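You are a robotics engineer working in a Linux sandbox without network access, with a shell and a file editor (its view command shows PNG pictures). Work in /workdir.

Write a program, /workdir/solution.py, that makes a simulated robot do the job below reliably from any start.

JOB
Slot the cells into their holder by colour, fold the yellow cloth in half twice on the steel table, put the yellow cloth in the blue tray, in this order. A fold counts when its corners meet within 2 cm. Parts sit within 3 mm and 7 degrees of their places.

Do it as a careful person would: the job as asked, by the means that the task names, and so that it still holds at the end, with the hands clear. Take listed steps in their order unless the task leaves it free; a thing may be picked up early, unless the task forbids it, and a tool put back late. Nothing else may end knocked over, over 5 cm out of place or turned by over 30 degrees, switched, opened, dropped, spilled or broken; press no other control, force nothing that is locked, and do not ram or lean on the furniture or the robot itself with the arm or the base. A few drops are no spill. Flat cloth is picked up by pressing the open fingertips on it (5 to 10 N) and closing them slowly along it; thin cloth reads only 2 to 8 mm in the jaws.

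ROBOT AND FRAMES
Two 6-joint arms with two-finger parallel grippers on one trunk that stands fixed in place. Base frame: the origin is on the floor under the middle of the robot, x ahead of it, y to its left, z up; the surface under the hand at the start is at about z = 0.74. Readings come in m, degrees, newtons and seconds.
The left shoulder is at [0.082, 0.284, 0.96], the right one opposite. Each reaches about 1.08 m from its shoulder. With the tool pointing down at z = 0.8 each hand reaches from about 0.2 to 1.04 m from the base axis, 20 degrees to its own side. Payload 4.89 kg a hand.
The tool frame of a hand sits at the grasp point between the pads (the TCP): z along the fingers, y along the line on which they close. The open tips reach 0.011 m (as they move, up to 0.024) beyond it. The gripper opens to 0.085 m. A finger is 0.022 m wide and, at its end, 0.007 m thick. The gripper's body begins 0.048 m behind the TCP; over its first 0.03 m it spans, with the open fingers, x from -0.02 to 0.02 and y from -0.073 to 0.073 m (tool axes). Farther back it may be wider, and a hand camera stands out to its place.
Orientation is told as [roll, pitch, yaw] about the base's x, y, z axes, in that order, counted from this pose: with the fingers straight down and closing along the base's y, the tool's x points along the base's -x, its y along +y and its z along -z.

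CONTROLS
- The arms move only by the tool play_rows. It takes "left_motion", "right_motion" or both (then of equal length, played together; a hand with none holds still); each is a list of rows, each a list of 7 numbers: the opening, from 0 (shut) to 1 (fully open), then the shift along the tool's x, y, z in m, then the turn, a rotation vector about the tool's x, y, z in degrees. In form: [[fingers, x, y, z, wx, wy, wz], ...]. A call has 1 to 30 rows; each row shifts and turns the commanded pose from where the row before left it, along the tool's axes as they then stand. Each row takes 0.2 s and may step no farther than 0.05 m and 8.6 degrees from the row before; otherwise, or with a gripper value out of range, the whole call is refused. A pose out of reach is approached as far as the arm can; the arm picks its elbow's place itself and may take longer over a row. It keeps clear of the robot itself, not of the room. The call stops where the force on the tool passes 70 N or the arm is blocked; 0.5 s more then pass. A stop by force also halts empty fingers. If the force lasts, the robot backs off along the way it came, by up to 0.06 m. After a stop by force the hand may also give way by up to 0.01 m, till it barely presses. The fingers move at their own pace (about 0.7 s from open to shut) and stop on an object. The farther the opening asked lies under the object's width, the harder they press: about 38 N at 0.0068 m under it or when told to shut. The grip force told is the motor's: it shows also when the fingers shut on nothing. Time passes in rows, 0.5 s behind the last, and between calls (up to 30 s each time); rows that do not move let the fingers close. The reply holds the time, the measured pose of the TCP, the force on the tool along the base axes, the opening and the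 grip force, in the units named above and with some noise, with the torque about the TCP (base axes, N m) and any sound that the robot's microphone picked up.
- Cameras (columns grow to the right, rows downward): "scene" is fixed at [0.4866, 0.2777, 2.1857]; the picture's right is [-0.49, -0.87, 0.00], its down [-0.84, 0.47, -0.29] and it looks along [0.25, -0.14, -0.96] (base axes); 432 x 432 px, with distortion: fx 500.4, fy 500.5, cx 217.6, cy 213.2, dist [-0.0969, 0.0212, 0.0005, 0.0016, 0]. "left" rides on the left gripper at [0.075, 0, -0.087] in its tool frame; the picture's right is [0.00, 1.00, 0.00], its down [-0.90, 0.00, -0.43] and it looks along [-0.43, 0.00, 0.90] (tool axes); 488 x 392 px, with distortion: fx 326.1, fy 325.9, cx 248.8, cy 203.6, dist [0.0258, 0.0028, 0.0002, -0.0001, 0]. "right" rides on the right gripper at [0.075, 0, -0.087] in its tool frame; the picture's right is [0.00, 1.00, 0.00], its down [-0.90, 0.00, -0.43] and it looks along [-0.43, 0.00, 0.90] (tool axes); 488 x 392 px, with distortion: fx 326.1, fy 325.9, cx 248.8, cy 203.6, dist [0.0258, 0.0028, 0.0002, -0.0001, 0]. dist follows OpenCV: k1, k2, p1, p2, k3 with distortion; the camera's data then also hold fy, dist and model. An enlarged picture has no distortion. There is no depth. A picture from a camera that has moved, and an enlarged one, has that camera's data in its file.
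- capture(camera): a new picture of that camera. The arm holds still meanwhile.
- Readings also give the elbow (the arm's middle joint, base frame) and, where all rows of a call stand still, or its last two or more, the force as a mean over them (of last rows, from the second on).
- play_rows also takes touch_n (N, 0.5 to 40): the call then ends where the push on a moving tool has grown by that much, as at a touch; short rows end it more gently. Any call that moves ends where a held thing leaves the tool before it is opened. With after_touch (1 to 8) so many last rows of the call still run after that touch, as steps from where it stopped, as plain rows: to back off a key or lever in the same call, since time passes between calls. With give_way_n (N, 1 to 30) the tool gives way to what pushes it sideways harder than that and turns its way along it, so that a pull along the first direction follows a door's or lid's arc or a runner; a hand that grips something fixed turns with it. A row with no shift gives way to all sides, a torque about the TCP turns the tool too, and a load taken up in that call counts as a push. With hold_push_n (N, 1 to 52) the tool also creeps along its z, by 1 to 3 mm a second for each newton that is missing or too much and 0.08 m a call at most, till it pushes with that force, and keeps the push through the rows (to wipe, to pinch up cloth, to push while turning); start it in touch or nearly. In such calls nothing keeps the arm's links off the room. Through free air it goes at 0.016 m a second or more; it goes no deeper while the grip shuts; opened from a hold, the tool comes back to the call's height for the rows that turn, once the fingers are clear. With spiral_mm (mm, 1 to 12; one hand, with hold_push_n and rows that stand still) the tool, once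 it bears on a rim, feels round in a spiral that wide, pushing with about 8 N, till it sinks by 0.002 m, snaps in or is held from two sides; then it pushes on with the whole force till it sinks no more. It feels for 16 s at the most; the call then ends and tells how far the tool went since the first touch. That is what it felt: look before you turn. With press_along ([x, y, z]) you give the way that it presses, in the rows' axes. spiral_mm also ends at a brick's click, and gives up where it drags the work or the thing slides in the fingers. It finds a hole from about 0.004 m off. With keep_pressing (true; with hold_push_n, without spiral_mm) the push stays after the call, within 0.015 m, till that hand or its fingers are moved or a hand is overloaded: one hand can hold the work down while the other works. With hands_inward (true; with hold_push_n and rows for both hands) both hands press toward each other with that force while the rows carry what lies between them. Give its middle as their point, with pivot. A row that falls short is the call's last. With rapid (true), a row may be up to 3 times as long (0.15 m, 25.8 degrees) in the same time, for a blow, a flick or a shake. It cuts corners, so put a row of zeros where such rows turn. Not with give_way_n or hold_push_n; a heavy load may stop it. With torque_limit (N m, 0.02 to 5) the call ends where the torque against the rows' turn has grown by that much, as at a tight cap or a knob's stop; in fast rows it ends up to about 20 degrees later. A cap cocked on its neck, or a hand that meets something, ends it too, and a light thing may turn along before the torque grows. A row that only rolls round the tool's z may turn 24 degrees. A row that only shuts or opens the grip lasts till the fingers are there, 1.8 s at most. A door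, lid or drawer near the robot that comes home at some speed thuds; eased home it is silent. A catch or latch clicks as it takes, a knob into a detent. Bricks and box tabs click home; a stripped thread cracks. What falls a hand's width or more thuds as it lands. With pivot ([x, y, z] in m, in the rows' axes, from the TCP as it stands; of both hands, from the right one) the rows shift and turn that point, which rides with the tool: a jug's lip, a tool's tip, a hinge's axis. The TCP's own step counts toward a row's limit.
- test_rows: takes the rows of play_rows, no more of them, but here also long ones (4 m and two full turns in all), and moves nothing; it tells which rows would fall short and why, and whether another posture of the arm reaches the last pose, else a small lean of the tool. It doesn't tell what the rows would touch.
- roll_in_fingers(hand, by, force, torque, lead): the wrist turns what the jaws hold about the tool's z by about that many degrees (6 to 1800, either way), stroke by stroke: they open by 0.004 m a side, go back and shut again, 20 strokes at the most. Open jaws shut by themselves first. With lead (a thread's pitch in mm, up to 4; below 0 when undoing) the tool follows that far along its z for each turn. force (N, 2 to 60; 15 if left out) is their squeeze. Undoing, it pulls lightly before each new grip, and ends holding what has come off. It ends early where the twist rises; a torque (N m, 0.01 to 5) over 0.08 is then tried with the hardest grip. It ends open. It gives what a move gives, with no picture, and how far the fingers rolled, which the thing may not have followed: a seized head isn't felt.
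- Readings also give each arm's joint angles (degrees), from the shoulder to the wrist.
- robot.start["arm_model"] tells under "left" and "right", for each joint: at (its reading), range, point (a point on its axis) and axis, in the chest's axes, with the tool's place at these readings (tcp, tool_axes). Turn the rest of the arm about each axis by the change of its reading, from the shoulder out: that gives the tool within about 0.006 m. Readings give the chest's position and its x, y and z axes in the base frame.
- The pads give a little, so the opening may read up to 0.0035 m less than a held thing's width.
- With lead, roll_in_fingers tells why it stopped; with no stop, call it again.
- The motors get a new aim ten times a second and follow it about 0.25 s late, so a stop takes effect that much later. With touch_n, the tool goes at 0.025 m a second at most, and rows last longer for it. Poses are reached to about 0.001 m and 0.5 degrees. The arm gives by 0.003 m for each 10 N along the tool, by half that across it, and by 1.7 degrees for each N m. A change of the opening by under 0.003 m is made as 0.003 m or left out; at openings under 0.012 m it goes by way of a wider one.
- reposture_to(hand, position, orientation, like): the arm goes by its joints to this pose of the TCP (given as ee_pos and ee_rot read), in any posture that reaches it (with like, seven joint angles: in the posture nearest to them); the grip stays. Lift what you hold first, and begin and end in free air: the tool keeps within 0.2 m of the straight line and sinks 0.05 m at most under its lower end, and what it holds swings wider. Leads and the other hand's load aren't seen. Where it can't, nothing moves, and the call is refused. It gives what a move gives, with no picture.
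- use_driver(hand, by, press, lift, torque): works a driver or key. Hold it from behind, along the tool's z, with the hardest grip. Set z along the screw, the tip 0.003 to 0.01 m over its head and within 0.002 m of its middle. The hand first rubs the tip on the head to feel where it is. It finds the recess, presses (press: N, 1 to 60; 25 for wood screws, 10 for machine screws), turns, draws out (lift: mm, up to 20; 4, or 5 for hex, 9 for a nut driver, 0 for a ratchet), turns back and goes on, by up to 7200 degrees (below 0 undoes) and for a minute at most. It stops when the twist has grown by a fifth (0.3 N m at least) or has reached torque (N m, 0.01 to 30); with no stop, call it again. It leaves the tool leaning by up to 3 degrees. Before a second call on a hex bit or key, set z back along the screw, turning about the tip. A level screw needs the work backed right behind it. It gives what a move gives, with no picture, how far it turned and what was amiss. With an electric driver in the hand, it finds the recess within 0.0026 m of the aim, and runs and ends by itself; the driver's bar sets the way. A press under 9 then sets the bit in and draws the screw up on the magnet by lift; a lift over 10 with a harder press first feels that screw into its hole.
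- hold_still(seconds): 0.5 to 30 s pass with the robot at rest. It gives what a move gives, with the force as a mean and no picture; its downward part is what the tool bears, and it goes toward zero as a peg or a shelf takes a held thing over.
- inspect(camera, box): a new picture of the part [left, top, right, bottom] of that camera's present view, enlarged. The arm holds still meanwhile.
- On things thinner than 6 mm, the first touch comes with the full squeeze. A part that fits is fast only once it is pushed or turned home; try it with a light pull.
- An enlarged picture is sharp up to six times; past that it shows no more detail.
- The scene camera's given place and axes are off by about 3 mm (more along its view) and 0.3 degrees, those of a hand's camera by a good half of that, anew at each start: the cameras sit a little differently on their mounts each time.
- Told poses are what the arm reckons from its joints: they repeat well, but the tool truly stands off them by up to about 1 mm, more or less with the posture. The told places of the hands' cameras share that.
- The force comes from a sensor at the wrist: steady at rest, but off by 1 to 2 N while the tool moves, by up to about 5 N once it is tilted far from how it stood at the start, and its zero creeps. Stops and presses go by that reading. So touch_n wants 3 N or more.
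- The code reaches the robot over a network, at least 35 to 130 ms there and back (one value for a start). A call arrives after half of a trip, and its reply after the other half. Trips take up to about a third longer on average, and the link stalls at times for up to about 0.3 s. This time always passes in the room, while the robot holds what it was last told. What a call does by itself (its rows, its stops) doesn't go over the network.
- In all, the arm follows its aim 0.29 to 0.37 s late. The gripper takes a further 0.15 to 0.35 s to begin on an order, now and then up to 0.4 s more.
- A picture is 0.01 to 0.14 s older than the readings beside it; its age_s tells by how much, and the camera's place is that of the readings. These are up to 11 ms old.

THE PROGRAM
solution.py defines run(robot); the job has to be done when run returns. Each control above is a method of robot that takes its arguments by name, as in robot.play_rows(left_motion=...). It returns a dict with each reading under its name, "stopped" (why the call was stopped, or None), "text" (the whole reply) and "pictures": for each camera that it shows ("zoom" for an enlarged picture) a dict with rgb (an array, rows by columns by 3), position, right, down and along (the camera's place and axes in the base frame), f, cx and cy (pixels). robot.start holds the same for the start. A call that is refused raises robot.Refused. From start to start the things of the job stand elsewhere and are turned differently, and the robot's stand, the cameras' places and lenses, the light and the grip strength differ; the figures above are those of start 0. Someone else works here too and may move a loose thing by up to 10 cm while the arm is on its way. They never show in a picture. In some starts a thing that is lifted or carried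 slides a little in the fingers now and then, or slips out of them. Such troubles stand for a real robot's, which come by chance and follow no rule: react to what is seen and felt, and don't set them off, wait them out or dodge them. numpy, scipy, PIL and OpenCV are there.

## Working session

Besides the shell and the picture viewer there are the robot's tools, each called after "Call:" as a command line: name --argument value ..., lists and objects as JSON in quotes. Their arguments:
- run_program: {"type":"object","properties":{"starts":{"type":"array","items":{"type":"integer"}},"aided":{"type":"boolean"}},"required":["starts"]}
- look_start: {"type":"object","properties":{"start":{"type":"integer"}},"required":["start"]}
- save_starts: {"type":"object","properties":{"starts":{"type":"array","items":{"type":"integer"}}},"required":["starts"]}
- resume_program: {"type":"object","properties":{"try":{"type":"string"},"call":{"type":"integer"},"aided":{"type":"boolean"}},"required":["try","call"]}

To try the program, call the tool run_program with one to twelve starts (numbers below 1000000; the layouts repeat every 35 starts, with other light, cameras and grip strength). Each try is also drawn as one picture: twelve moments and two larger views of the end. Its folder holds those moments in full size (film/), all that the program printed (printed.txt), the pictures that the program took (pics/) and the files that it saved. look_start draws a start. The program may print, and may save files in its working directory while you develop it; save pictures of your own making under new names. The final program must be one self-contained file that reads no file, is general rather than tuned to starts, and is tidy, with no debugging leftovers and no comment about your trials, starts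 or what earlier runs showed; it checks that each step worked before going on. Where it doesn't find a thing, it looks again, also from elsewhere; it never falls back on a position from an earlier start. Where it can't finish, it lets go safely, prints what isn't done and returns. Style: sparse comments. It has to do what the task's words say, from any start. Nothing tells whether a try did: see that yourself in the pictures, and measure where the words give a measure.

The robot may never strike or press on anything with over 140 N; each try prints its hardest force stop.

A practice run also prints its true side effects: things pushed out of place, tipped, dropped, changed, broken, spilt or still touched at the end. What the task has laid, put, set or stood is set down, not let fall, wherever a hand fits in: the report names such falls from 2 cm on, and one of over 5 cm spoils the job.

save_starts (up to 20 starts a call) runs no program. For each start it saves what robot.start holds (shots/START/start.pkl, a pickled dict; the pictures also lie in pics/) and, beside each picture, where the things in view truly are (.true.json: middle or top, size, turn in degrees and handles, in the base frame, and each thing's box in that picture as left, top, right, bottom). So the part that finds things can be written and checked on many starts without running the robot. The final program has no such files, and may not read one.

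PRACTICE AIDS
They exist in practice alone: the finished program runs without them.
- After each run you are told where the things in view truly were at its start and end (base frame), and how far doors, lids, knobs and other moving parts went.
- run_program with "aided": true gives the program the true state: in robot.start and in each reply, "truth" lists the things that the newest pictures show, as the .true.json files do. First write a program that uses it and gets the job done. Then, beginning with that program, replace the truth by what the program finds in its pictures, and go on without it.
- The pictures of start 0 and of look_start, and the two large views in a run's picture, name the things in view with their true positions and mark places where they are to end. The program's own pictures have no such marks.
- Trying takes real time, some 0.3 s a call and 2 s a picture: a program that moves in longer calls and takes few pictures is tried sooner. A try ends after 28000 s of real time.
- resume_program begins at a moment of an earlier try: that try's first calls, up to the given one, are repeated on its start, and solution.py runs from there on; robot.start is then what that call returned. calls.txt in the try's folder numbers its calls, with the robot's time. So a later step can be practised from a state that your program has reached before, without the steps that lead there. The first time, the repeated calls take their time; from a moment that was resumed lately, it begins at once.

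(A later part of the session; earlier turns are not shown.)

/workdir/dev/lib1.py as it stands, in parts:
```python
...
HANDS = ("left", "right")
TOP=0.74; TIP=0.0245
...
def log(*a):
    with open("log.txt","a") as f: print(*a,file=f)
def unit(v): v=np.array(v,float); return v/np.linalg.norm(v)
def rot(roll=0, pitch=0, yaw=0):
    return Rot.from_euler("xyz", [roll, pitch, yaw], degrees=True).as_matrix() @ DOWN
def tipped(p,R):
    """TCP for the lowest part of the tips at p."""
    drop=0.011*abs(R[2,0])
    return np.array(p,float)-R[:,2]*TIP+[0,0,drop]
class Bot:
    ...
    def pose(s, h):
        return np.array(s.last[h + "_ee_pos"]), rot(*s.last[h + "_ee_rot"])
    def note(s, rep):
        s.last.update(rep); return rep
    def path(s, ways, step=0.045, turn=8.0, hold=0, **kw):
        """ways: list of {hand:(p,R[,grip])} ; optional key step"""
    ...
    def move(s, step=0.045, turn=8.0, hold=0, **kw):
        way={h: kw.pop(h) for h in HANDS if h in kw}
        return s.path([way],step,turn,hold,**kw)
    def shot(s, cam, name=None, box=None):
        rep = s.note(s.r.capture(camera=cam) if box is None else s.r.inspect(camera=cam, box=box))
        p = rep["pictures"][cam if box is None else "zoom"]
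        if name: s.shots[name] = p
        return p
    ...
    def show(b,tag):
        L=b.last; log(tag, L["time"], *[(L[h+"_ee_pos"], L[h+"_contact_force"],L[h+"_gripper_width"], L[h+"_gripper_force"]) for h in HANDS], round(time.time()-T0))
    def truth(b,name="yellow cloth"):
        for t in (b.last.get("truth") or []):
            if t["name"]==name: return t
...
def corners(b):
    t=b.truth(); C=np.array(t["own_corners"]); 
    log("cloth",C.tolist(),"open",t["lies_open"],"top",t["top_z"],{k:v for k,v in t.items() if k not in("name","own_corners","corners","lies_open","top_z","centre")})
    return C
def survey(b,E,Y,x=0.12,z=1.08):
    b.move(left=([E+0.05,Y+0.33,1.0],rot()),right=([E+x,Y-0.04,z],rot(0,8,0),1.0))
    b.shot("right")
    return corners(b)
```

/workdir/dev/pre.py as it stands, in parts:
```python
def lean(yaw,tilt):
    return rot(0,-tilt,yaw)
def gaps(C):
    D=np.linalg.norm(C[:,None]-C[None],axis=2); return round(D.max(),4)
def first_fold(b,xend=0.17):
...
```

Call:
run_program --starts '[1,9,11,22,8,30]' --aided true

```text
start 1: the program ran to its end; ended at 157 s after 62 calls; force stops 0; side effects: none; picture: runs/009_start1/film.png
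truly, at the start (base frame, m): red reference cell middle [0.859, 0.511, 0.764], turned 95.0 degrees; orange reference cell middle [0.67, 0.192, 0.764], turned 160.0 degrees; yellow reference cell middle [0.74, 0.27, 0.764], turned -51.0 degrees; green reference cell middle [0.722, 0.491, 0.764], turned -72.0 degrees; blue reference cell middle [0.627, 0.205, 0.764], turned 122.0 degrees; purple reference cell middle [0.672, 0.29, 0.764], turned 136.0 degrees; pink reference cell middle [0.86, 0.135, 0.764], turned -57.0 degrees; white reference cell middle [0.689, 0.461, 0.764], turned 90.0 degrees; black reference cell middle [0.633, 0.253, 0.764], turned 58.0 degrees; yellow cloth middle [0.759, -0.023, 0.758], its own corners [[0.753, 0.042, 0.742], [0.835, -0.063, 0.741], [0.778, -0.127, 0.741], [0.608, 0.02, 0.741]], 31% lying open; steel table top [0.974, -0.01, 0.74], turned -90.0 degrees; cel tray top [0.79, -0.35, 0.744], turned -90.0 degrees; wooden cell holder middle [0.86, 0.3, 0.753], turned -90.0 degrees; blue tray middle [0.79, -0.35, 0.751], turned -90.0 degrees
truly, at the end (base frame, m): red reference cell middle [0.859, 0.511, 0.764], turned 95.0 degrees; orange reference cell middle [0.67, 0.192, 0.764], turned 160.0 degrees; yellow reference cell middle [0.74, 0.27, 0.764], turned -51.0 degrees; green reference cell middle [0.722, 0.491, 0.764], turned -72.0 degrees; blue reference cell middle [0.627, 0.205, 0.764], turned 122.0 degrees; purple reference cell middle [0.672, 0.29, 0.764], turned 136.0 degrees; pink reference cell middle [0.86, 0.135, 0.764], turned -57.0 degrees; white reference cell middle [0.689, 0.461, 0.764], turned 90.0 degrees; grey reference cell middle [0.757, 0.228, 0.764], turned -155.0 degrees; black reference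 cell middle [0.633, 0.253, 0.764], turned 58.0 degrees; yellow cloth middle [0.668, -0.035, 0.744], its own corners [[0.582, 0.097, 0.744], [0.593, -0.174, 0.741], [0.6, -0.191, 0.741], [0.603, 0.116, 0.746]], 49% lying open; steel table top [0.974, -0.01, 0.74], turned -90.0 degrees; cel tray top [0.79, -0.35, 0.744], turned -90.0 degrees; wooden cell holder middle [0.86, 0.3, 0.753], turned -90.0 degrees; blue tray middle [0.79, -0.35, 0.751], turned -90.0 degrees

start 9: the program ran to its end; ended at 147 s after 58 calls; force stops 0; side effects: none; picture: runs/009_start9/film.png
truly, at the start (base frame, m): red reference cell middle [0.762, 0.387, 0.764], turned 150.0 degrees; orange reference cell middle [0.721, 0.317, 0.764], turned -127.0 degrees; yellow reference cell middle [0.682, 0.049, 0.764], turned -44.0 degrees; green reference cell middle [0.611, 0.241, 0.764], turned -164.0 degrees; blue reference cell middle [0.653, 0.101, 0.764], turned -112.0 degrees; purple reference cell middle [0.737, 0.151, 0.764], turned 129.0 degrees; pink reference cell middle [0.768, 0.049, 0.764], turned 81.0 degrees; white reference cell middle [0.672, 0.185, 0.764], turned 38.0 degrees; grey reference cell middle [0.635, 0.168, 0.764], turned 136.0 degrees; black reference cell middle [0.707, 0.237, 0.764], turned -127.0 degrees; yellow cloth middle [0.75, -0.092, 0.758], its own corners [[0.778, -0.056, 0.741], [0.801, -0.164, 0.741], [0.725, -0.211, 0.741], [0.64, 0.015, 0.742]], 31% lying open; steel table top [0.974, -0.11, 0.74], turned -90.0 degrees; cel tray top [0.79, -0.45, 0.744], turned -90.0 degrees; blue tray middle [0.79, -0.45, 0.751], turned -90.0 degrees; wooden cell holder middle [0.86, 0.2, 0.753], turned -90.0 degrees
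truly, at the end (base frame, m): red reference cell middle [0.762, 0.387, 0.764], turned 150.0 degrees; orange reference cell middle [0.721, 0.317, 0.764], turned -127.0 degrees; yellow reference cell middle [0.682, 0.049, 0.764], turned -44.0 degrees; green reference cell middle [0.611, 0.241, 0.764], turned -164.0 degrees; blue reference cell middle [0.653, 0.101, 0.764], turned -112.0 degrees; purple reference cell middle [0.737, 0.151, 0.764], turned 129.0 degrees; pink reference cell middle [0.768, 0.049, 0.764], turned 81.0 degrees; white reference cell middle [0.672, 0.185, 0.764], turned 38.0 degrees; grey reference cell middle [0.635, 0.168, 0.764], turned 136.0 degrees; black reference cell middle [0.707, 0.237, 0.764], turned -127.0 degrees; yellow cloth middle [0.662, -0.138, 0.743], its own corners [[0.59, -0.007, 0.762], [0.581, -0.278, 0.743], [0.588, -0.291, 0.741], [0.603, 0.017, 0.748]], 49% lying open; steel table top [0.974, -0.11, 0.74], turned -90.0 degrees; wooden cell holder middle [0.86, 0.2, 0.753], turned -90.0 degrees; blue tray middle [0.79, -0.45, 0.751], turned -90.0 degrees

start 11: the program ran to its end; ended at 159 s after 61 calls; force stops 0; side effects: none; picture: runs/009_start11/film.png
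truly, at the start (base frame, m): red reference cell middle [0.801, 0.476, 0.764], turned 172.0 degrees; orange reference cell middle [0.693, 0.227, 0.764], turned -113.0 degrees; yellow reference cell middle [0.792, 0.177, 0.764], turned 60.0 degrees; green reference cell middle [0.667, 0.537, 0.764], turned 4.0 degrees; blue reference cell middle [0.679, 0.189, 0.764], turned 63.0 degrees; purple reference cell middle [0.784, 0.389, 0.764], turned -13.0 degrees; pink reference cell middle [0.831, 0.222, 0.764], turned 136.0 degrees; white reference cell middle [0.719, 0.462, 0.764], turned 177.0 degrees; grey reference cell middle [0.617, 0.285, 0.764], turned 158.0 degrees; black reference cell middle [0.722, 0.263, 0.764], turned -155.0 degrees; yellow cloth middle [0.753, -0.034, 0.758], its own corners [[0.757, 0.004, 0.741], [0.83, -0.068, 0.741], [0.763, -0.16, 0.741], [0.598, 0.015, 0.741]], 32% lying open; steel table top [0.974, 0.04, 0.74], turned -90.0 degrees; cel tray top [0.79, -0.3, 0.744], turned -90.0 degrees; wooden cell holder middle [0.86, 0.35, 0.753], turned -90.0 degrees; blue tray middle [0.79, -0.3, 0.751], turned -90.0 degrees
truly, at the end (base frame, m): red reference cell middle [0.801, 0.476, 0.764], turned 172.0 degrees; orange reference cell middle [0.693, 0.227, 0.764], turned -113.0 degrees; yellow reference cell middle [0.792, 0.177, 0.764], turned 60.0 degrees; green reference cell middle [0.667, 0.537, 0.764], turned 4.0 degrees; blue reference cell middle [0.679, 0.189, 0.764], turned 63.0 degrees; purple reference cell middle [0.784, 0.389, 0.764], turned -13.0 degrees; pink reference cell middle [0.831, 0.222, 0.764], turned 136.0 degrees; white reference cell middle [0.719, 0.462, 0.764], turned 177.0 degrees; grey reference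 cell middle [0.617, 0.285, 0.764], turned 158.0 degrees; black reference cell middle [0.722, 0.263, 0.764], turned -155.0 degrees; yellow cloth middle [0.666, 0.0, 0.744], its own corners [[0.579, 0.131, 0.75], [0.599, -0.135, 0.747], [0.593, -0.153, 0.741], [0.598, 0.152, 0.741]], 48% lying open; steel table top [0.974, 0.04, 0.74], turned -90.0 degrees; wooden cell holder middle [0.86, 0.35, 0.753], turned -90.0 degrees; blue tray middle [0.79, -0.3, 0.751], turned -90.0 degrees

start 22: the program ran to its end; ended at 153 s after 62 calls; force stops 0; side effects: none; picture: runs/009_start22/film.png
truly, at the start (base frame, m): red reference cell middle [0.676, 0.312, 0.764], turned -23.0 degrees; orange reference cell middle [0.712, 0.326, 0.764], turned 180.0 degrees; yellow reference cell middle [0.634, 0.057, 0.764], turned 162.0 degrees; green reference cell middle [0.615, 0.319, 0.764], turned 74.0 degrees; blue reference cell middle [0.735, 0.098, 0.764], turned 173.0 degrees; purple reference cell middle [0.812, 0.331, 0.764], turned 47.0 degrees; pink reference cell middle [0.775, 0.238, 0.764], turned 105.0 degrees; white reference cell middle [0.665, 0.204, 0.764], turned -66.0 degrees; grey reference cell middle [0.729, 0.156, 0.764], turned -41.0 degrees; black reference cell middle [0.688, 0.174, 0.764], turned -7.0 degrees; yellow cloth middle [0.757, -0.149, 0.759], its own corners [[0.75, -0.098, 0.741], [0.844, -0.176, 0.741], [0.798, -0.243, 0.741], [0.607, -0.095, 0.741]], 31% lying open; steel table top [0.974, -0.11, 0.74], turned -90.0 degrees; cel tray top [0.79, -0.45, 0.744], turned -90.0 degrees
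truly, at the end (base frame, m): red reference cell middle [0.676, 0.312, 0.764], turned -23.0 degrees; orange reference cell middle [0.712, 0.326, 0.764], turned 180.0 degrees; yellow reference cell middle [0.634, 0.057, 0.764], turned 162.0 degrees; green reference cell middle [0.615, 0.319, 0.764], turned 74.0 degrees; blue reference cell middle [0.735, 0.098, 0.764], turned 173.0 degrees; purple reference cell middle [0.812, 0.331, 0.764], turned 47.0 degrees; pink reference cell middle [0.775, 0.238, 0.764], turned 105.0 degrees; white reference cell middle [0.665, 0.204, 0.764], turned -66.0 degrees; grey reference cell middle [0.729, 0.156, 0.764], turned -41.0 degrees; black reference cell middle [0.688, 0.174, 0.764], turned -7.0 degrees; yellow cloth middle [0.662, -0.142, 0.744], its own corners [[0.573, -0.023, 0.742], [0.576, -0.268, 0.742], [0.578, -0.279, 0.741], [0.59, 0.001, 0.745]], 47% lying open; steel table top [0.974, -0.11, 0.74], turned -90.0 degrees; wooden cell holder middle [0.86, 0.2, 0.753], turned -90.0 degrees; blue tray middle [0.79, -0.45, 0.751], turned -90.0 degrees

start 8: the program ran to its end; ended at 169 s after 62 calls; force stops 0; side effects: none; picture: runs/009_start8/film.png
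truly, at the start (base frame, m): red reference cell middle [0.803, 0.427, 0.764], turned 156.0 degrees; orange reference cell middle [0.752, 0.428, 0.764], turned -100.0 degrees; yellow reference cell middle [0.933, 0.158, 0.764], turned 152.0 degrees; green reference cell middle [0.764, 0.565, 0.764], turned -6.0 degrees; blue reference cell middle [0.773, 0.133, 0.764], turned -29.0 degrees; purple reference cell middle [0.715, 0.301, 0.764], turned -58.0 degrees; pink reference cell middle [0.709, 0.16, 0.764], turned -106.0 degrees; white reference cell middle [0.677, 0.289, 0.764], turned 68.0 degrees; grey reference cell middle [0.829, 0.229, 0.764], turned -24.0 degrees; black reference cell middle [0.739, 0.267, 0.764], turned -91.0 degrees; yellow cloth middle [0.805, -0.027, 0.758], its own corners [[0.823, 0.016, 0.741], [0.852, -0.103, 0.741], [0.755, -0.136, 0.741], [0.722, 0.098, 0.744]], 32% lying open; steel table top [1.024, -0.01, 0.74], turned -90.0 degrees; cel tray top [0.84, -0.35, 0.744], turned -90.0 degrees; wooden cell holder middle [0.91, 0.3, 0.753], turned -90.0 degrees
truly, at the end (base frame, m): red reference cell middle [0.803, 0.427, 0.764], turned 156.0 degrees; orange reference cell middle [0.752, 0.428, 0.764], turned -100.0 degrees; yellow reference cell middle [0.933, 0.158, 0.764], turned 152.0 degrees; green reference cell middle [0.764, 0.565, 0.764], turned -6.0 degrees; blue reference cell middle [0.773, 0.133, 0.764], turned -28.0 degrees; purple reference cell middle [0.715, 0.301, 0.764], turned -58.0 degrees; pink reference cell middle [0.709, 0.16, 0.764], turned -106.0 degrees; white reference cell middle [0.677, 0.289, 0.764], turned 68.0 degrees; grey reference cell middle [0.829, 0.229, 0.764], turned -24.0 degrees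; black reference cell middle [0.739, 0.267, 0.764], turned -91.0 degrees; yellow cloth middle [0.717, -0.05, 0.743], its own corners [[0.637, 0.086, 0.743], [0.636, -0.182, 0.743], [0.645, -0.203, 0.741], [0.647, 0.097, 0.748]], 49% lying open; steel table top [1.024, -0.01, 0.74], turned -90.0 degrees; wooden cell holder middle [0.91, 0.3, 0.753], turned -90.0 degrees; blue tray middle [0.84, -0.35, 0.751], turned -90.0 degrees

start 30: the program ran to its end; ended at 159 s after 62 calls; force stops 0; side effects: none; picture: runs/009_start30/film.png
truly, at the start (base frame, m): red reference cell middle [0.795, 0.471, 0.764], turned -98.0 degrees; orange reference cell middle [0.72, 0.402, 0.764], turned -87.0 degrees; yellow reference cell middle [0.715, 0.219, 0.764], turned 64.0 degrees; green reference cell middle [0.782, 0.41, 0.764], turned -73.0 degrees; blue reference cell middle [0.672, 0.116, 0.764], turned 22.0 degrees; purple reference cell middle [0.643, 0.262, 0.764], turned 134.0 degrees; pink reference cell middle [0.682, 0.189, 0.764], turned -79.0 degrees; white reference cell middle [0.639, 0.427, 0.764], turned 79.0 degrees; grey reference cell middle [0.701, 0.273, 0.764], turned 78.0 degrees; black reference cell middle [0.78, 0.294, 0.764], turned 90.0 degrees; yellow cloth middle [0.734, 0.006, 0.756], its own corners [[0.748, 0.035, 0.741], [0.796, -0.049, 0.741], [0.747, -0.101, 0.741], [0.6, 0.092, 0.741]], 32% lying open; steel table top [0.974, -0.01, 0.74], turned -90.0 degrees; cel tray top [0.79, -0.35, 0.744], turned -90.0 degrees; wooden cell holder middle [0.86, 0.3, 0.753], turned -90.0 degrees
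truly, at the end (base frame, m): red reference cell middle [0.795, 0.471, 0.764], turned -98.0 degrees; orange reference cell middle [0.72, 0.402, 0.764], turned -87.0 degrees; yellow reference cell middle [0.715, 0.219, 0.764], turned 64.0 degrees; green reference cell middle [0.782, 0.41, 0.764], turned -73.0 degrees; blue reference cell middle [0.706, 0.128, 0.746], turned 18.0 degrees; purple reference cell middle [0.643, 0.262, 0.764], turned 134.0 degrees; pink reference cell middle [0.682, 0.189, 0.764], turned -79.0 degrees; white reference cell middle [0.639, 0.427, 0.764], turned 79.0 degrees; grey reference cell middle [0.701, 0.273, 0.764], turned 78.0 degrees; black reference cell middle [0.78, 0.294, 0.764], turned 90.0 degrees; yellow cloth middle [0.67, -0.051, 0.744], its own corners [[0.576, 0.072, 0.748], [0.59, -0.178, 0.741], [0.599, -0.194, 0.746], [0.596, 0.096, 0.745]], 48% lying open; steel table top [0.974, -0.01, 0.74], turned -90.0 degrees; cel tray top [0.79, -0.35, 0.744], turned -90.0 degrees; wooden cell holder middle [0.86, 0.3, 0.753], turned -90.0 degrees; blue tray middle [0.79, -0.35, 0.751], turned -90.0 degrees
```

```bash
cd /workdir; for d in runs/009*; do echo $d; grep "^P" $d/log.txt; done
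```

```text
runs/009_start1
P 0 press 14 tilt 0 n 8 w 0.035 inset 0.022 (0.0227, 0.7, 2.5) (0.0025, 21.9) None
P 0.09 press 14 tilt 0 n 8 w 0.055 inset 0.022 (0.012, 20.7, 3.7) (0.012, 20.2) None
P -0.09 press 14 tilt 0 n 3 w 0.055 inset 0.008 (0.0039, 21.6, 3.7) (0.0039, 22.0) None
P 0.045 press 7 tilt 15 n 8 w 0.035 inset 0.022 (0.0025, 21.6, 7.7) (0.0025, 21.8) None
P -0.045 press 14 tilt 0 n 8 w 0.055 inset 0.022 (0.0076, 5.4, 8.5) (0.0059, 2.1) (0.0045, 4.8)
P 0.12 press 7 tilt 0 n 3 w 0.055 inset 0.022 (0.0076, 18.5, 3.7) (0.0056, 14.4) (0.0048, 6.0)
P -0.12 press 14 tilt 15 n 3 w 0.035 inset 0.022 (0.0, 18.2, 3.7) (0.0, 17.7) None
P 0.0 press 14 tilt 0 n 8 w 0.055 inset 0.008 (0.012, 20.1, 4.5) (0.012, 20.1) None
runs/009_start11
P 0 press 3 tilt 0 n 3 w 0.035 inset 0.022 (0.0023, 22.7, 3.4) (0.0023, 23.0) None
P 0.09 press 3 tilt 0 n 3 w 0.055 inset 0.022 (0.0072, 19.2, 4.3) (0.0023, 8.4) (0.0019, 22.9)
P -0.09 press 3 tilt 15 n 8 w 0.055 inset 0.022 (0.003, 23.0, 5.8) (0.003, 22.9) None
P 0.045 press 3 tilt 0 n 8 w 0.055 inset 0.008 (0.0023, 22.4, 4.0) (0.0023, 22.6) None
P -0.045 press 7 tilt 15 n 3 w 0.035 inset 0.008 (0.0057, 3.2, 8.0) (0.0023, 22.6) None
P 0.12 press 7 tilt 0 n 3 w 0.035 inset 0.008 (0.0061, 3.1, 8.2) (0.0034, 22.5) None
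P -0.12 press 14 tilt 0 n 3 w 0.035 inset 0.022 (0.0053, 2.9, 7.7) (0.0023, 23.1) None
P 0.0 press 14 tilt 0 n 8 w 0.035 inset 0.022 (0.0076, 4.8, 8.0) (0.0023, 20.0) None
runs/009_start22
P 0 press 14 tilt 15 n 3 w 0.035 inset 0.022 (0.0029, 3.9, 7.1) (0.0029, 3.3) (0.0023, 9.4)
P 0.09 press 3 tilt 0 n 8 w 0.055 inset 0.022 (0.0036, 23.5, 4.9) (0.0036, 24.0) None
P -0.09 press 14 tilt 0 n 3 w 0.035 inset 0.008 (0.0044, 3.6, 7.1) (0.0023, 23.6) None
P 0.045 press 14 tilt 0 n 3 w 0.055 inset 0.022 (0.0112, 23.1, 4.5) (0.0104, 21.3) None
P -0.045 press 7 tilt 0 n 8 w 0.055 inset 0.022 (0.0088, 23.4, 3.7) (0.0081, 23.6) None
P 0.12 press 7 tilt 0 n 3 w 0.055 inset 0.008 (0.0109, 23.5, 4.9) (0.0109, 24.0) None
P -0.12 press 3 tilt 15 n 3 w 0.035 inset 0.008 (0.0021, 24.0, 3.1) (0.0016, 23.7) None
P 0.0 press 3 tilt 15 n 8 w 0.055 inset 0.008 (0.0075, 21.9, 8.1) (0.0029, 9.9) (0.0029, 5.5)
runs/009_start30
P 0 press 3 tilt 15 n 3 w 0.055 inset 0.022 (0.0026, 28.2, 4.4) (0.0026, 29.1) None
P 0.09 press 7 tilt 0 n 8 w 0.035 inset 0.008 (0.0077, 25.3, 3.7) (0.0026, 9.6) (0.0029, 4.7)
P -0.09 press 7 tilt 0 n 3 w 0.035 inset 0.022 (0.0026, 29.1, 2.9) (0.0026, 29.1) None
P 0.045 press 7 tilt 15 n 8 w 0.035 inset 0.022 (0.0026, 28.8, 4.0) (0.0026, 28.9) None
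P -0.045 press 7 tilt 0 n 8 w 0.055 inset 0.008 (0.0045, 29.0, 5.0) (0.0045, 29.0) None
P 0.12 press 7 tilt 15 n 3 w 0.055 inset 0.022 (0.0067, 5.7, 7.8) (0.0064, 5.3) (0.0048, 28.9)
P -0.12 press 14 tilt 0 n 8 w 0.055 inset 0.008 (0.0125, 25.5, 4.2) (0.0122, 24.5) None
P 0.0 press 3 tilt 0 n 8 w 0.035 inset 0.008 (0.0019, 28.2, 4.2) (0.0019, 28.7) None
runs/009_start8
P 0 press 3 tilt 0 n 3 w 0.035 inset 0.022 (0.0, 17.2, 4.0) (0.0, 17.0) None
P 0.09 press 3 tilt 0 n 3 w 0.035 inset 0.008 (0.0, 17.1, 8.3) (0.0, 17.2) None
P -0.09 press 14 tilt 0 n 8 w 0.055 inset 0.008 (0.0048, 14.0, 5.5) (0.0048, 13.2) (0.0043, 21.3)
P 0.045 press 14 tilt 0 n 8 w 0.055 inset 0.022 (0.0125, 19.7, 4.8) (0.0125, 19.1) None
P -0.045 press 3 tilt 15 n 3 w 0.055 inset 0.008 (0.0028, 2.8, 12.1) (0.0028, 3.7) (0.0024, 21.0)
P 0.12 press 7 tilt 15 n 8 w 0.035 inset 0.008 (0.0052, 2.4, 8.1) (0.0032, 20.8) None
P -0.12 press 14 tilt 0 n 8 w 0.035 inset 0.008 (0.006, 3.3, 8.7) (0.0024, 20.7) None
P 0.0 press 7 tilt 0 n 8 w 0.035 inset 0.022 (0.0024, 20.1, 4.8) (0.0024, 19.9) None
runs/009_start9
P 0 press 7 tilt 15 n 3 w 0.035 inset 0.022 (0.0024, 5.5, 8.2) (0.0024, 5.0) (0.0024, 4.0)
P 0.09 press 7 tilt 0 n 8 w 0.055 inset 0.008 (0.0084, 25.7, 5.8) (0.0035, 26.6) None
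P -0.09 press 7 tilt 0 n 8 w 0.055 inset 0.022 (0.0041, 26.8, 5.0) (0.0041, 26.9) None
P 0.045 press 3 tilt 0 n 8 w 0.035 inset 0.022 (0.0019, 26.7, 4.6) (0.0019, 26.6) None
P -0.045 press 3 tilt 0 n 3 w 0.035 inset 0.008 (0.0, 21.9, 4.1) (0.0, 22.1) None
P 0.12 press 7 tilt 0 n 3 w 0.055 inset 0.022 (0.0041, 26.9, 4.5) (0.0041, 27.1) None
P -0.12 press 3 tilt 15 n 8 w 0.035 inset 0.022 (0.0019, 26.2, 4.0) (0.0019, 26.6) None
P 0.0 press 7 tilt 15 n 3 w 0.035 inset 0.022 (0.0019, 26.6, 3.0) (0.0019, 26.4) None
```

```bash
cd /workdir; cat > dev/e7.py <<'E'
def run(robot):
    b = Bot(robot)
    def pair(c,z,a,tl,tr,d=0.068,far="left",g=0.65):
        u=np.array([np.cos(np.radians(a)),np.sin(np.radians(a))])
        if far=="left":
            Rl=lean(a-180,tl); Rr=lean(a,tr)
            return dict(left=(tipped([*(c+u*d),z],Rl),Rl,g),right=(tipped([*(c-u*d),z],Rr),Rr,g))
        Rl=lean(a,tl); Rr=lean(a+180,tr)
        return dict(left=(tipped([*(c-u*d),z],Rl),Rl,g),right=(tipped([*(c+u*d),z],Rr),Rr,g))
    def txt(rep): return " | ".join(l for l in rep["text"].split("\n") if not l.startswith(("left_","right_","chest","time")) and "allow a turn" not in l)[:330]
    for c in ([0.67,-0.15],[0.77,0.0]):
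      c=np.array(c)
      for far,sg in (("left",1),("right",-1)):
        for tn,tf in ((0,0),(8,8),(20,0),(30,0)):
            tl,tr=(tf,tn) if far=="left" else (tn,tf)
            b.path([pair(c,0.84,90,10,10,0.12),pair(c,0.84,sg*90,tl,tr,far=far)])
            res=None
            for a in range(90,-1,-15):
                w=pair(c,0.84,sg*a,tl,tr,far=far)
                rep=b.path([w])
                e=max(np.linalg.norm(b.pose(h)[0]-w[h][0]) for h in HANDS)
                if e>0.004: res=(a,round(e,3),txt(rep)); break
            if res is None:
                w=pair(c,0.95,0,tl,tr,far=far); rep=b.path([w],step=0.03)
                e=max(np.linalg.norm(b.pose(h)[0]-w[h][0]) for h in HANDS)
                res=("ok",round(e,3),txt(rep)); a=0
            log("R",c,far,tn,tf,res)
            b.path([pair(c,0.86,sg*x,tl,tr,0.09,far=far) for x in range(a+15,91,15)] or [pair(c,0.86,sg*90,tl,tr,0.09,far=far)])
E
cat dev/lib1.py dev/pre.py dev/e7.py > solution.py
```

```text
(no output)
```

Call:
run_program --starts '[9]'

```text
start 9: the program ran to its end; ended at 227 s after 151 calls; force stops 0; side effects: none; picture: runs/010_start9/film.png
truly, at the start (base frame, m): red reference cell middle [0.762, 0.387, 0.764], turned 150.0 degrees; orange reference cell middle [0.721, 0.317, 0.764], turned -127.0 degrees; yellow reference cell middle [0.682, 0.049, 0.764], turned -44.0 degrees; green reference cell middle [0.611, 0.241, 0.764], turned -164.0 degrees; blue reference cell middle [0.653, 0.101, 0.764], turned -112.0 degrees; purple reference cell middle [0.737, 0.151, 0.764], turned 129.0 degrees; pink reference cell middle [0.768, 0.049, 0.764], turned 81.0 degrees; white reference cell middle [0.672, 0.185, 0.764], turned 38.0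 degrees; grey reference cell middle [0.635, 0.168, 0.764], turned 136.0 degrees; black reference cell middle [0.707, 0.237, 0.764], turned -127.0 degrees; yellow cloth middle [0.75, -0.092, 0.758], its own corners [[0.778, -0.056, 0.741], [0.801, -0.164, 0.741], [0.725, -0.211, 0.741], [0.64, 0.015, 0.742]], 31% lying open; steel table top [0.974, -0.11, 0.74], turned -90.0 degrees; cel tray top [0.79, -0.45, 0.744], turned -90.0 degrees; blue tray middle [0.79, -0.45, 0.751], turned -90.0 degrees; wooden cell holder middle [0.86, 0.2, 0.753], turned -90.0 degrees
truly, at the end (base frame, m): red reference cell middle [0.762, 0.387, 0.764], turned 150.0 degrees; orange reference cell middle [0.721, 0.317, 0.764], turned -127.0 degrees; yellow reference cell middle [0.682, 0.049, 0.764], turned -44.0 degrees; green reference cell middle [0.611, 0.241, 0.764], turned -164.0 degrees; blue reference cell middle [0.653, 0.101, 0.764], turned -112.0 degrees; purple reference cell middle [0.737, 0.151, 0.764], turned 129.0 degrees; pink reference cell middle [0.768, 0.049, 0.764], turned 81.0 degrees; white reference cell middle [0.672, 0.185, 0.764], turned 38.0 degrees; grey reference cell middle [0.635, 0.168, 0.764], turned 136.0 degrees; black reference cell middle [0.707, 0.237, 0.764], turned -127.0 degrees; yellow cloth middle [0.75, -0.092, 0.758], its own corners [[0.778, -0.056, 0.741], [0.801, -0.164, 0.741], [0.725, -0.211, 0.741], [0.64, 0.015, 0.742]], 31% lying open; steel table top [0.974, -0.11, 0.74], turned -90.0 degrees; cel tray top [0.79, -0.45, 0.744], turned -90.0 degrees; wooden cell holder middle [0.86, 0.2, 0.753], turned -90.0 degrees; blue tray middle [0.79, -0.45, 0.751], turned -90.0 degrees; leaflet middle [1.149, 0.2, 0.873], turned -89.0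 degrees
```

```bash
cd /workdir; grep "^R" runs/010*/log.txt
```

```text
R [ 0.67 -0.15] left 0 0 (0, np.float64(0.008), 'left hand out of reach, approached as far as the arm can: row 2 (row 2: the arm would meet the other arm; short by 0.008 m and 7.0 degrees) | right hand out of reach, approached as far as the arm can: row 2 (row 2: the arm would meet the other arm; short by 0.005 m and 4.0 degrees)')
R [ 0.67 -0.15] left 8 8 ('ok', np.float64(0.109), 'left hand out of reach, approached as far as the arm can: row 1 (row 1: joint 3 at its end (1 is at the shoulder); short by 0.028 m and 0.0 degrees)')
R [ 0.67 -0.15] left 20 0 ('ok', np.float64(0.001), '')
R [ 0.67 -0.15] left 30 0 ('ok', np.float64(0.002), '')
R [ 0.67 -0.15] right 0 0 (15, np.float64(0.016), 'left hand out of reach, approached as far as the arm can: row 1 (row 1: the arm would meet the other arm; short by 0.007 m and 6.0 degrees) | right hand out of reach, approached as far as the arm can: row 1 (row 1: the arm would meet the other arm; short by 0.004 m and 3.0 degrees)')
R [ 0.67 -0.15] right 8 8 ('ok', np.float64(0.001), '')
R [ 0.67 -0.15] right 20 0 ('ok', np.float64(0.001), '')
R [ 0.67 -0.15] right 30 0 ('ok', np.float64(0.001), '')
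R [0.77 0.  ] left 0 0 (15, np.float64(0.011), 'stops so far: 1 | stopped in row 2 (left hand): the arm was blocked (arm near the other arm); the commanded pose is now the measured one')
R [0.77 0.  ] left 8 8 (0, np.float64(0.006), 'left hand out of reach, approached as far as the arm can: row 2 (row 2: joint 3 at its end (1 is at the shoulder); short by 0.006 m and 4.0 degrees) | stops so far: 1')
R [0.77 0.  ] left 20 0 ('ok', np.float64(0.001), 'stops so far: 1')
R [0.77 0.  ] left 30 0 ('ok', np.float64(0.001), 'stops so far: 1')
R [0.77 0.  ] right 0 0 (15, np.float64(0.009), 'stops so far: 2 | stopped in row 2 (left hand): the arm was blocked (arm near the other arm); the commanded pose is now the measured one')
R [0.77 0.  ] right 8 8 (0, np.float64(0.005), 'right hand out of reach, approached as far as the arm can: row 2 (row 2: joint 3 at its end (1 is at the shoulder); short by 0.006 m and 4.0 degrees) | stops so far: 2')
R [0.77 0.  ] right 20 0 ('ok', np.float64(0.001), 'stops so far: 2')
R [0.77 0.  ] right 30 0 ('ok', np.float64(0.001), 'stops so far: 2')
```

```bash
cd /workdir; cat > dev/e8.py <<'E'
VARS={759:("seq",0.0,"side"),750:("sim",0.0,"across"),753:("seq",0.005,"along"),757:("sim",0.005,"side"),805:("seq",0.005,"across"),734:("sim",0.0,"along")}
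def pinch(b,spots,w,press,n=7,above=0.04):
    g=w/0.085
    b.path([{h:(tipped([*xy,TOP+above],R),R,g) for h,(xy,R) in spots.items()},
            {**{h:(tipped([*xy,TOP+0.003],R),R,g) for h,(xy,R) in spots.items()},"step":0.02}])
    rows=[[float(x),0,0,0,0,0,0] for x in [g,*np.linspace(g,0.17,n+1)[1:],0,0]]
    b.note(b.r.play_rows(**{h+"_motion":rows for h in spots},hold_push_n=press))
    for h in spots: b.grip[h]=0
    b.show("shut")
    b.path([{h:(b.pose(h)[0]+[0,0,0.005],None) for h in spots}],hold=2); b.show("eased")
def run(robot):
    b = Bot(robot)
    tray,E,Y,y,C,var=first_fold(b)
    mode,bias,carry=VARS[var]; print(mode,bias,carry)
    C=C[:,:2]
    mid=C.mean(0); v=unit(C[0]+C[3]-C[1]-C[2]); u=np.array([v[1],-v[0]]); yaw=np.degrees(np.arctan2(u[1],u[0]))
    mid=mid-v*bias
    pl=mid+u*0.016; pr=mid+u*(0.155-0.016); w=0.058
    Rr=lean(yaw+180,0)
    b.path([dict(right=([E+0.12,y-0.2,0.92],rot(0,0,90),0.68),left=([pl[0],pl[1]+0.08,0.88],lean(yaw,0),0.68)),dict(right=([pr[0],pr[1]-0.2,0.86],Rr))])
    if mode=="seq":
        pinch(b,{"left":(pl,lean(yaw,0))},w,9); b.shot("left")
        tn=20; R=lean(yaw,tn); b.move(left=(tipped([*pl,TOP+0.008],R),R))
        pinch(b,{"right":(pr,Rr)},w,9); b.shot("right")
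    else:
        tn=13
        pinch(b,{"left":(pl,lean(yaw,tn)),"right":(pr,Rr)},w,9); b.shot("left"); b.shot("right")
    d=np.linalg.norm(pl-pr)/2+0.001
    def pair(c,z,a,**k):
        u=np.array([np.cos(np.radians(a)),np.sin(np.radians(a))]); f=min(1,(a-yaw)/(-60-yaw))
        Rr=lean(a+180,0); Rl=lean(a,tn*(1-f))
        return dict(right=(tipped([*(c+u*d),z],Rr),Rr),left=(tipped([*(c-u*d),z],Rl),Rl),**k)
    c=(pl+pr)/2; c2=np.array([E-0.04,y])
    b.path([pair(c,0.78,yaw,step=0.015),pair(c-[0.02,0],0.91,yaw,step=0.03)]); b.show("up")
    b.path([pair(c-[0.02,0]+(c2-c+[0.02,0])*f,0.92,yaw+(-90-yaw)*f) for f in np.linspace(0,1,7)[1:]],step=0.03); b.show("turned")
    b.shot("scene"); corners(b)
    b.path([pair(c2,0.84,-90),pair(c2+[0.12,0],0.78,-90),pair(c2+[0.22,0],0.75,-90)],step=0.025); b.show("laid")
    b.path([dict(left=(None,None,0.3),right=(None,None,0.3),rows=3),pair(c2+[0.23,0],0.85,-90,step=0.03)])
    C=survey(b,E,Y,0.1,0.95); print("gap2",gaps(C),(C-C[1]).round(3).tolist())
    K=np.array(b.truth()["corners"])[:,:2]; apex=K[np.argmax(K@[1,-1])]; nr=K[np.argmax(K@[-1,-1])]
    x0,y0=tray[:2]
    if carry=="side": p=(apex+nr)/2+[0,0.016]; R=rot(); w=0.055; end=np.array([x0,y0-0.062]); via=np.array([x0,y0+0.15])
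    if carry=="across": p=apex+np.array([-1,1])*0.016; R=rot(0,0,-45); w=0.06; end=np.array([x0+0.063,y0-0.063]); via=np.array([x0-0.07,y0+0.14])
    if carry=="along": p=apex+np.array([-1,1])*0.016; R=rot(0,0,45); w=0.055; end=np.array([x0+0.063,y0-0.063]); via=np.array([x0-0.07,y0+0.14])
    b.move(right=([*p,0.86],R,w/0.085))
    pinch(b,{"right":(p,R)},w,9); b.shot("right")
    at=lambda q,z:dict(right=(tipped([*q,z],R),R))
    b.path([at(p,0.765),at(via,0.795),at(via+(end-via)*0.4,0.795),at(via+(end-via)*0.8,0.775),at(end,0.756)],step=0.02); b.show("laid")
    b.shot("scene"); corners(b)
    b.path([dict(right=(None,None,0.3),rows=3),{**at(end,0.82),"step":0.03},dict(right=([x0-0.03,y0,0.96],rot(),1))])
    b.shot("right"); C=corners(b); print("gap3",gaps(C),(C-C[1]).round(3).tolist())
E
cat dev/lib1.py dev/pre.py dev/e8.py > solution.py
```

```text
(no output)
```

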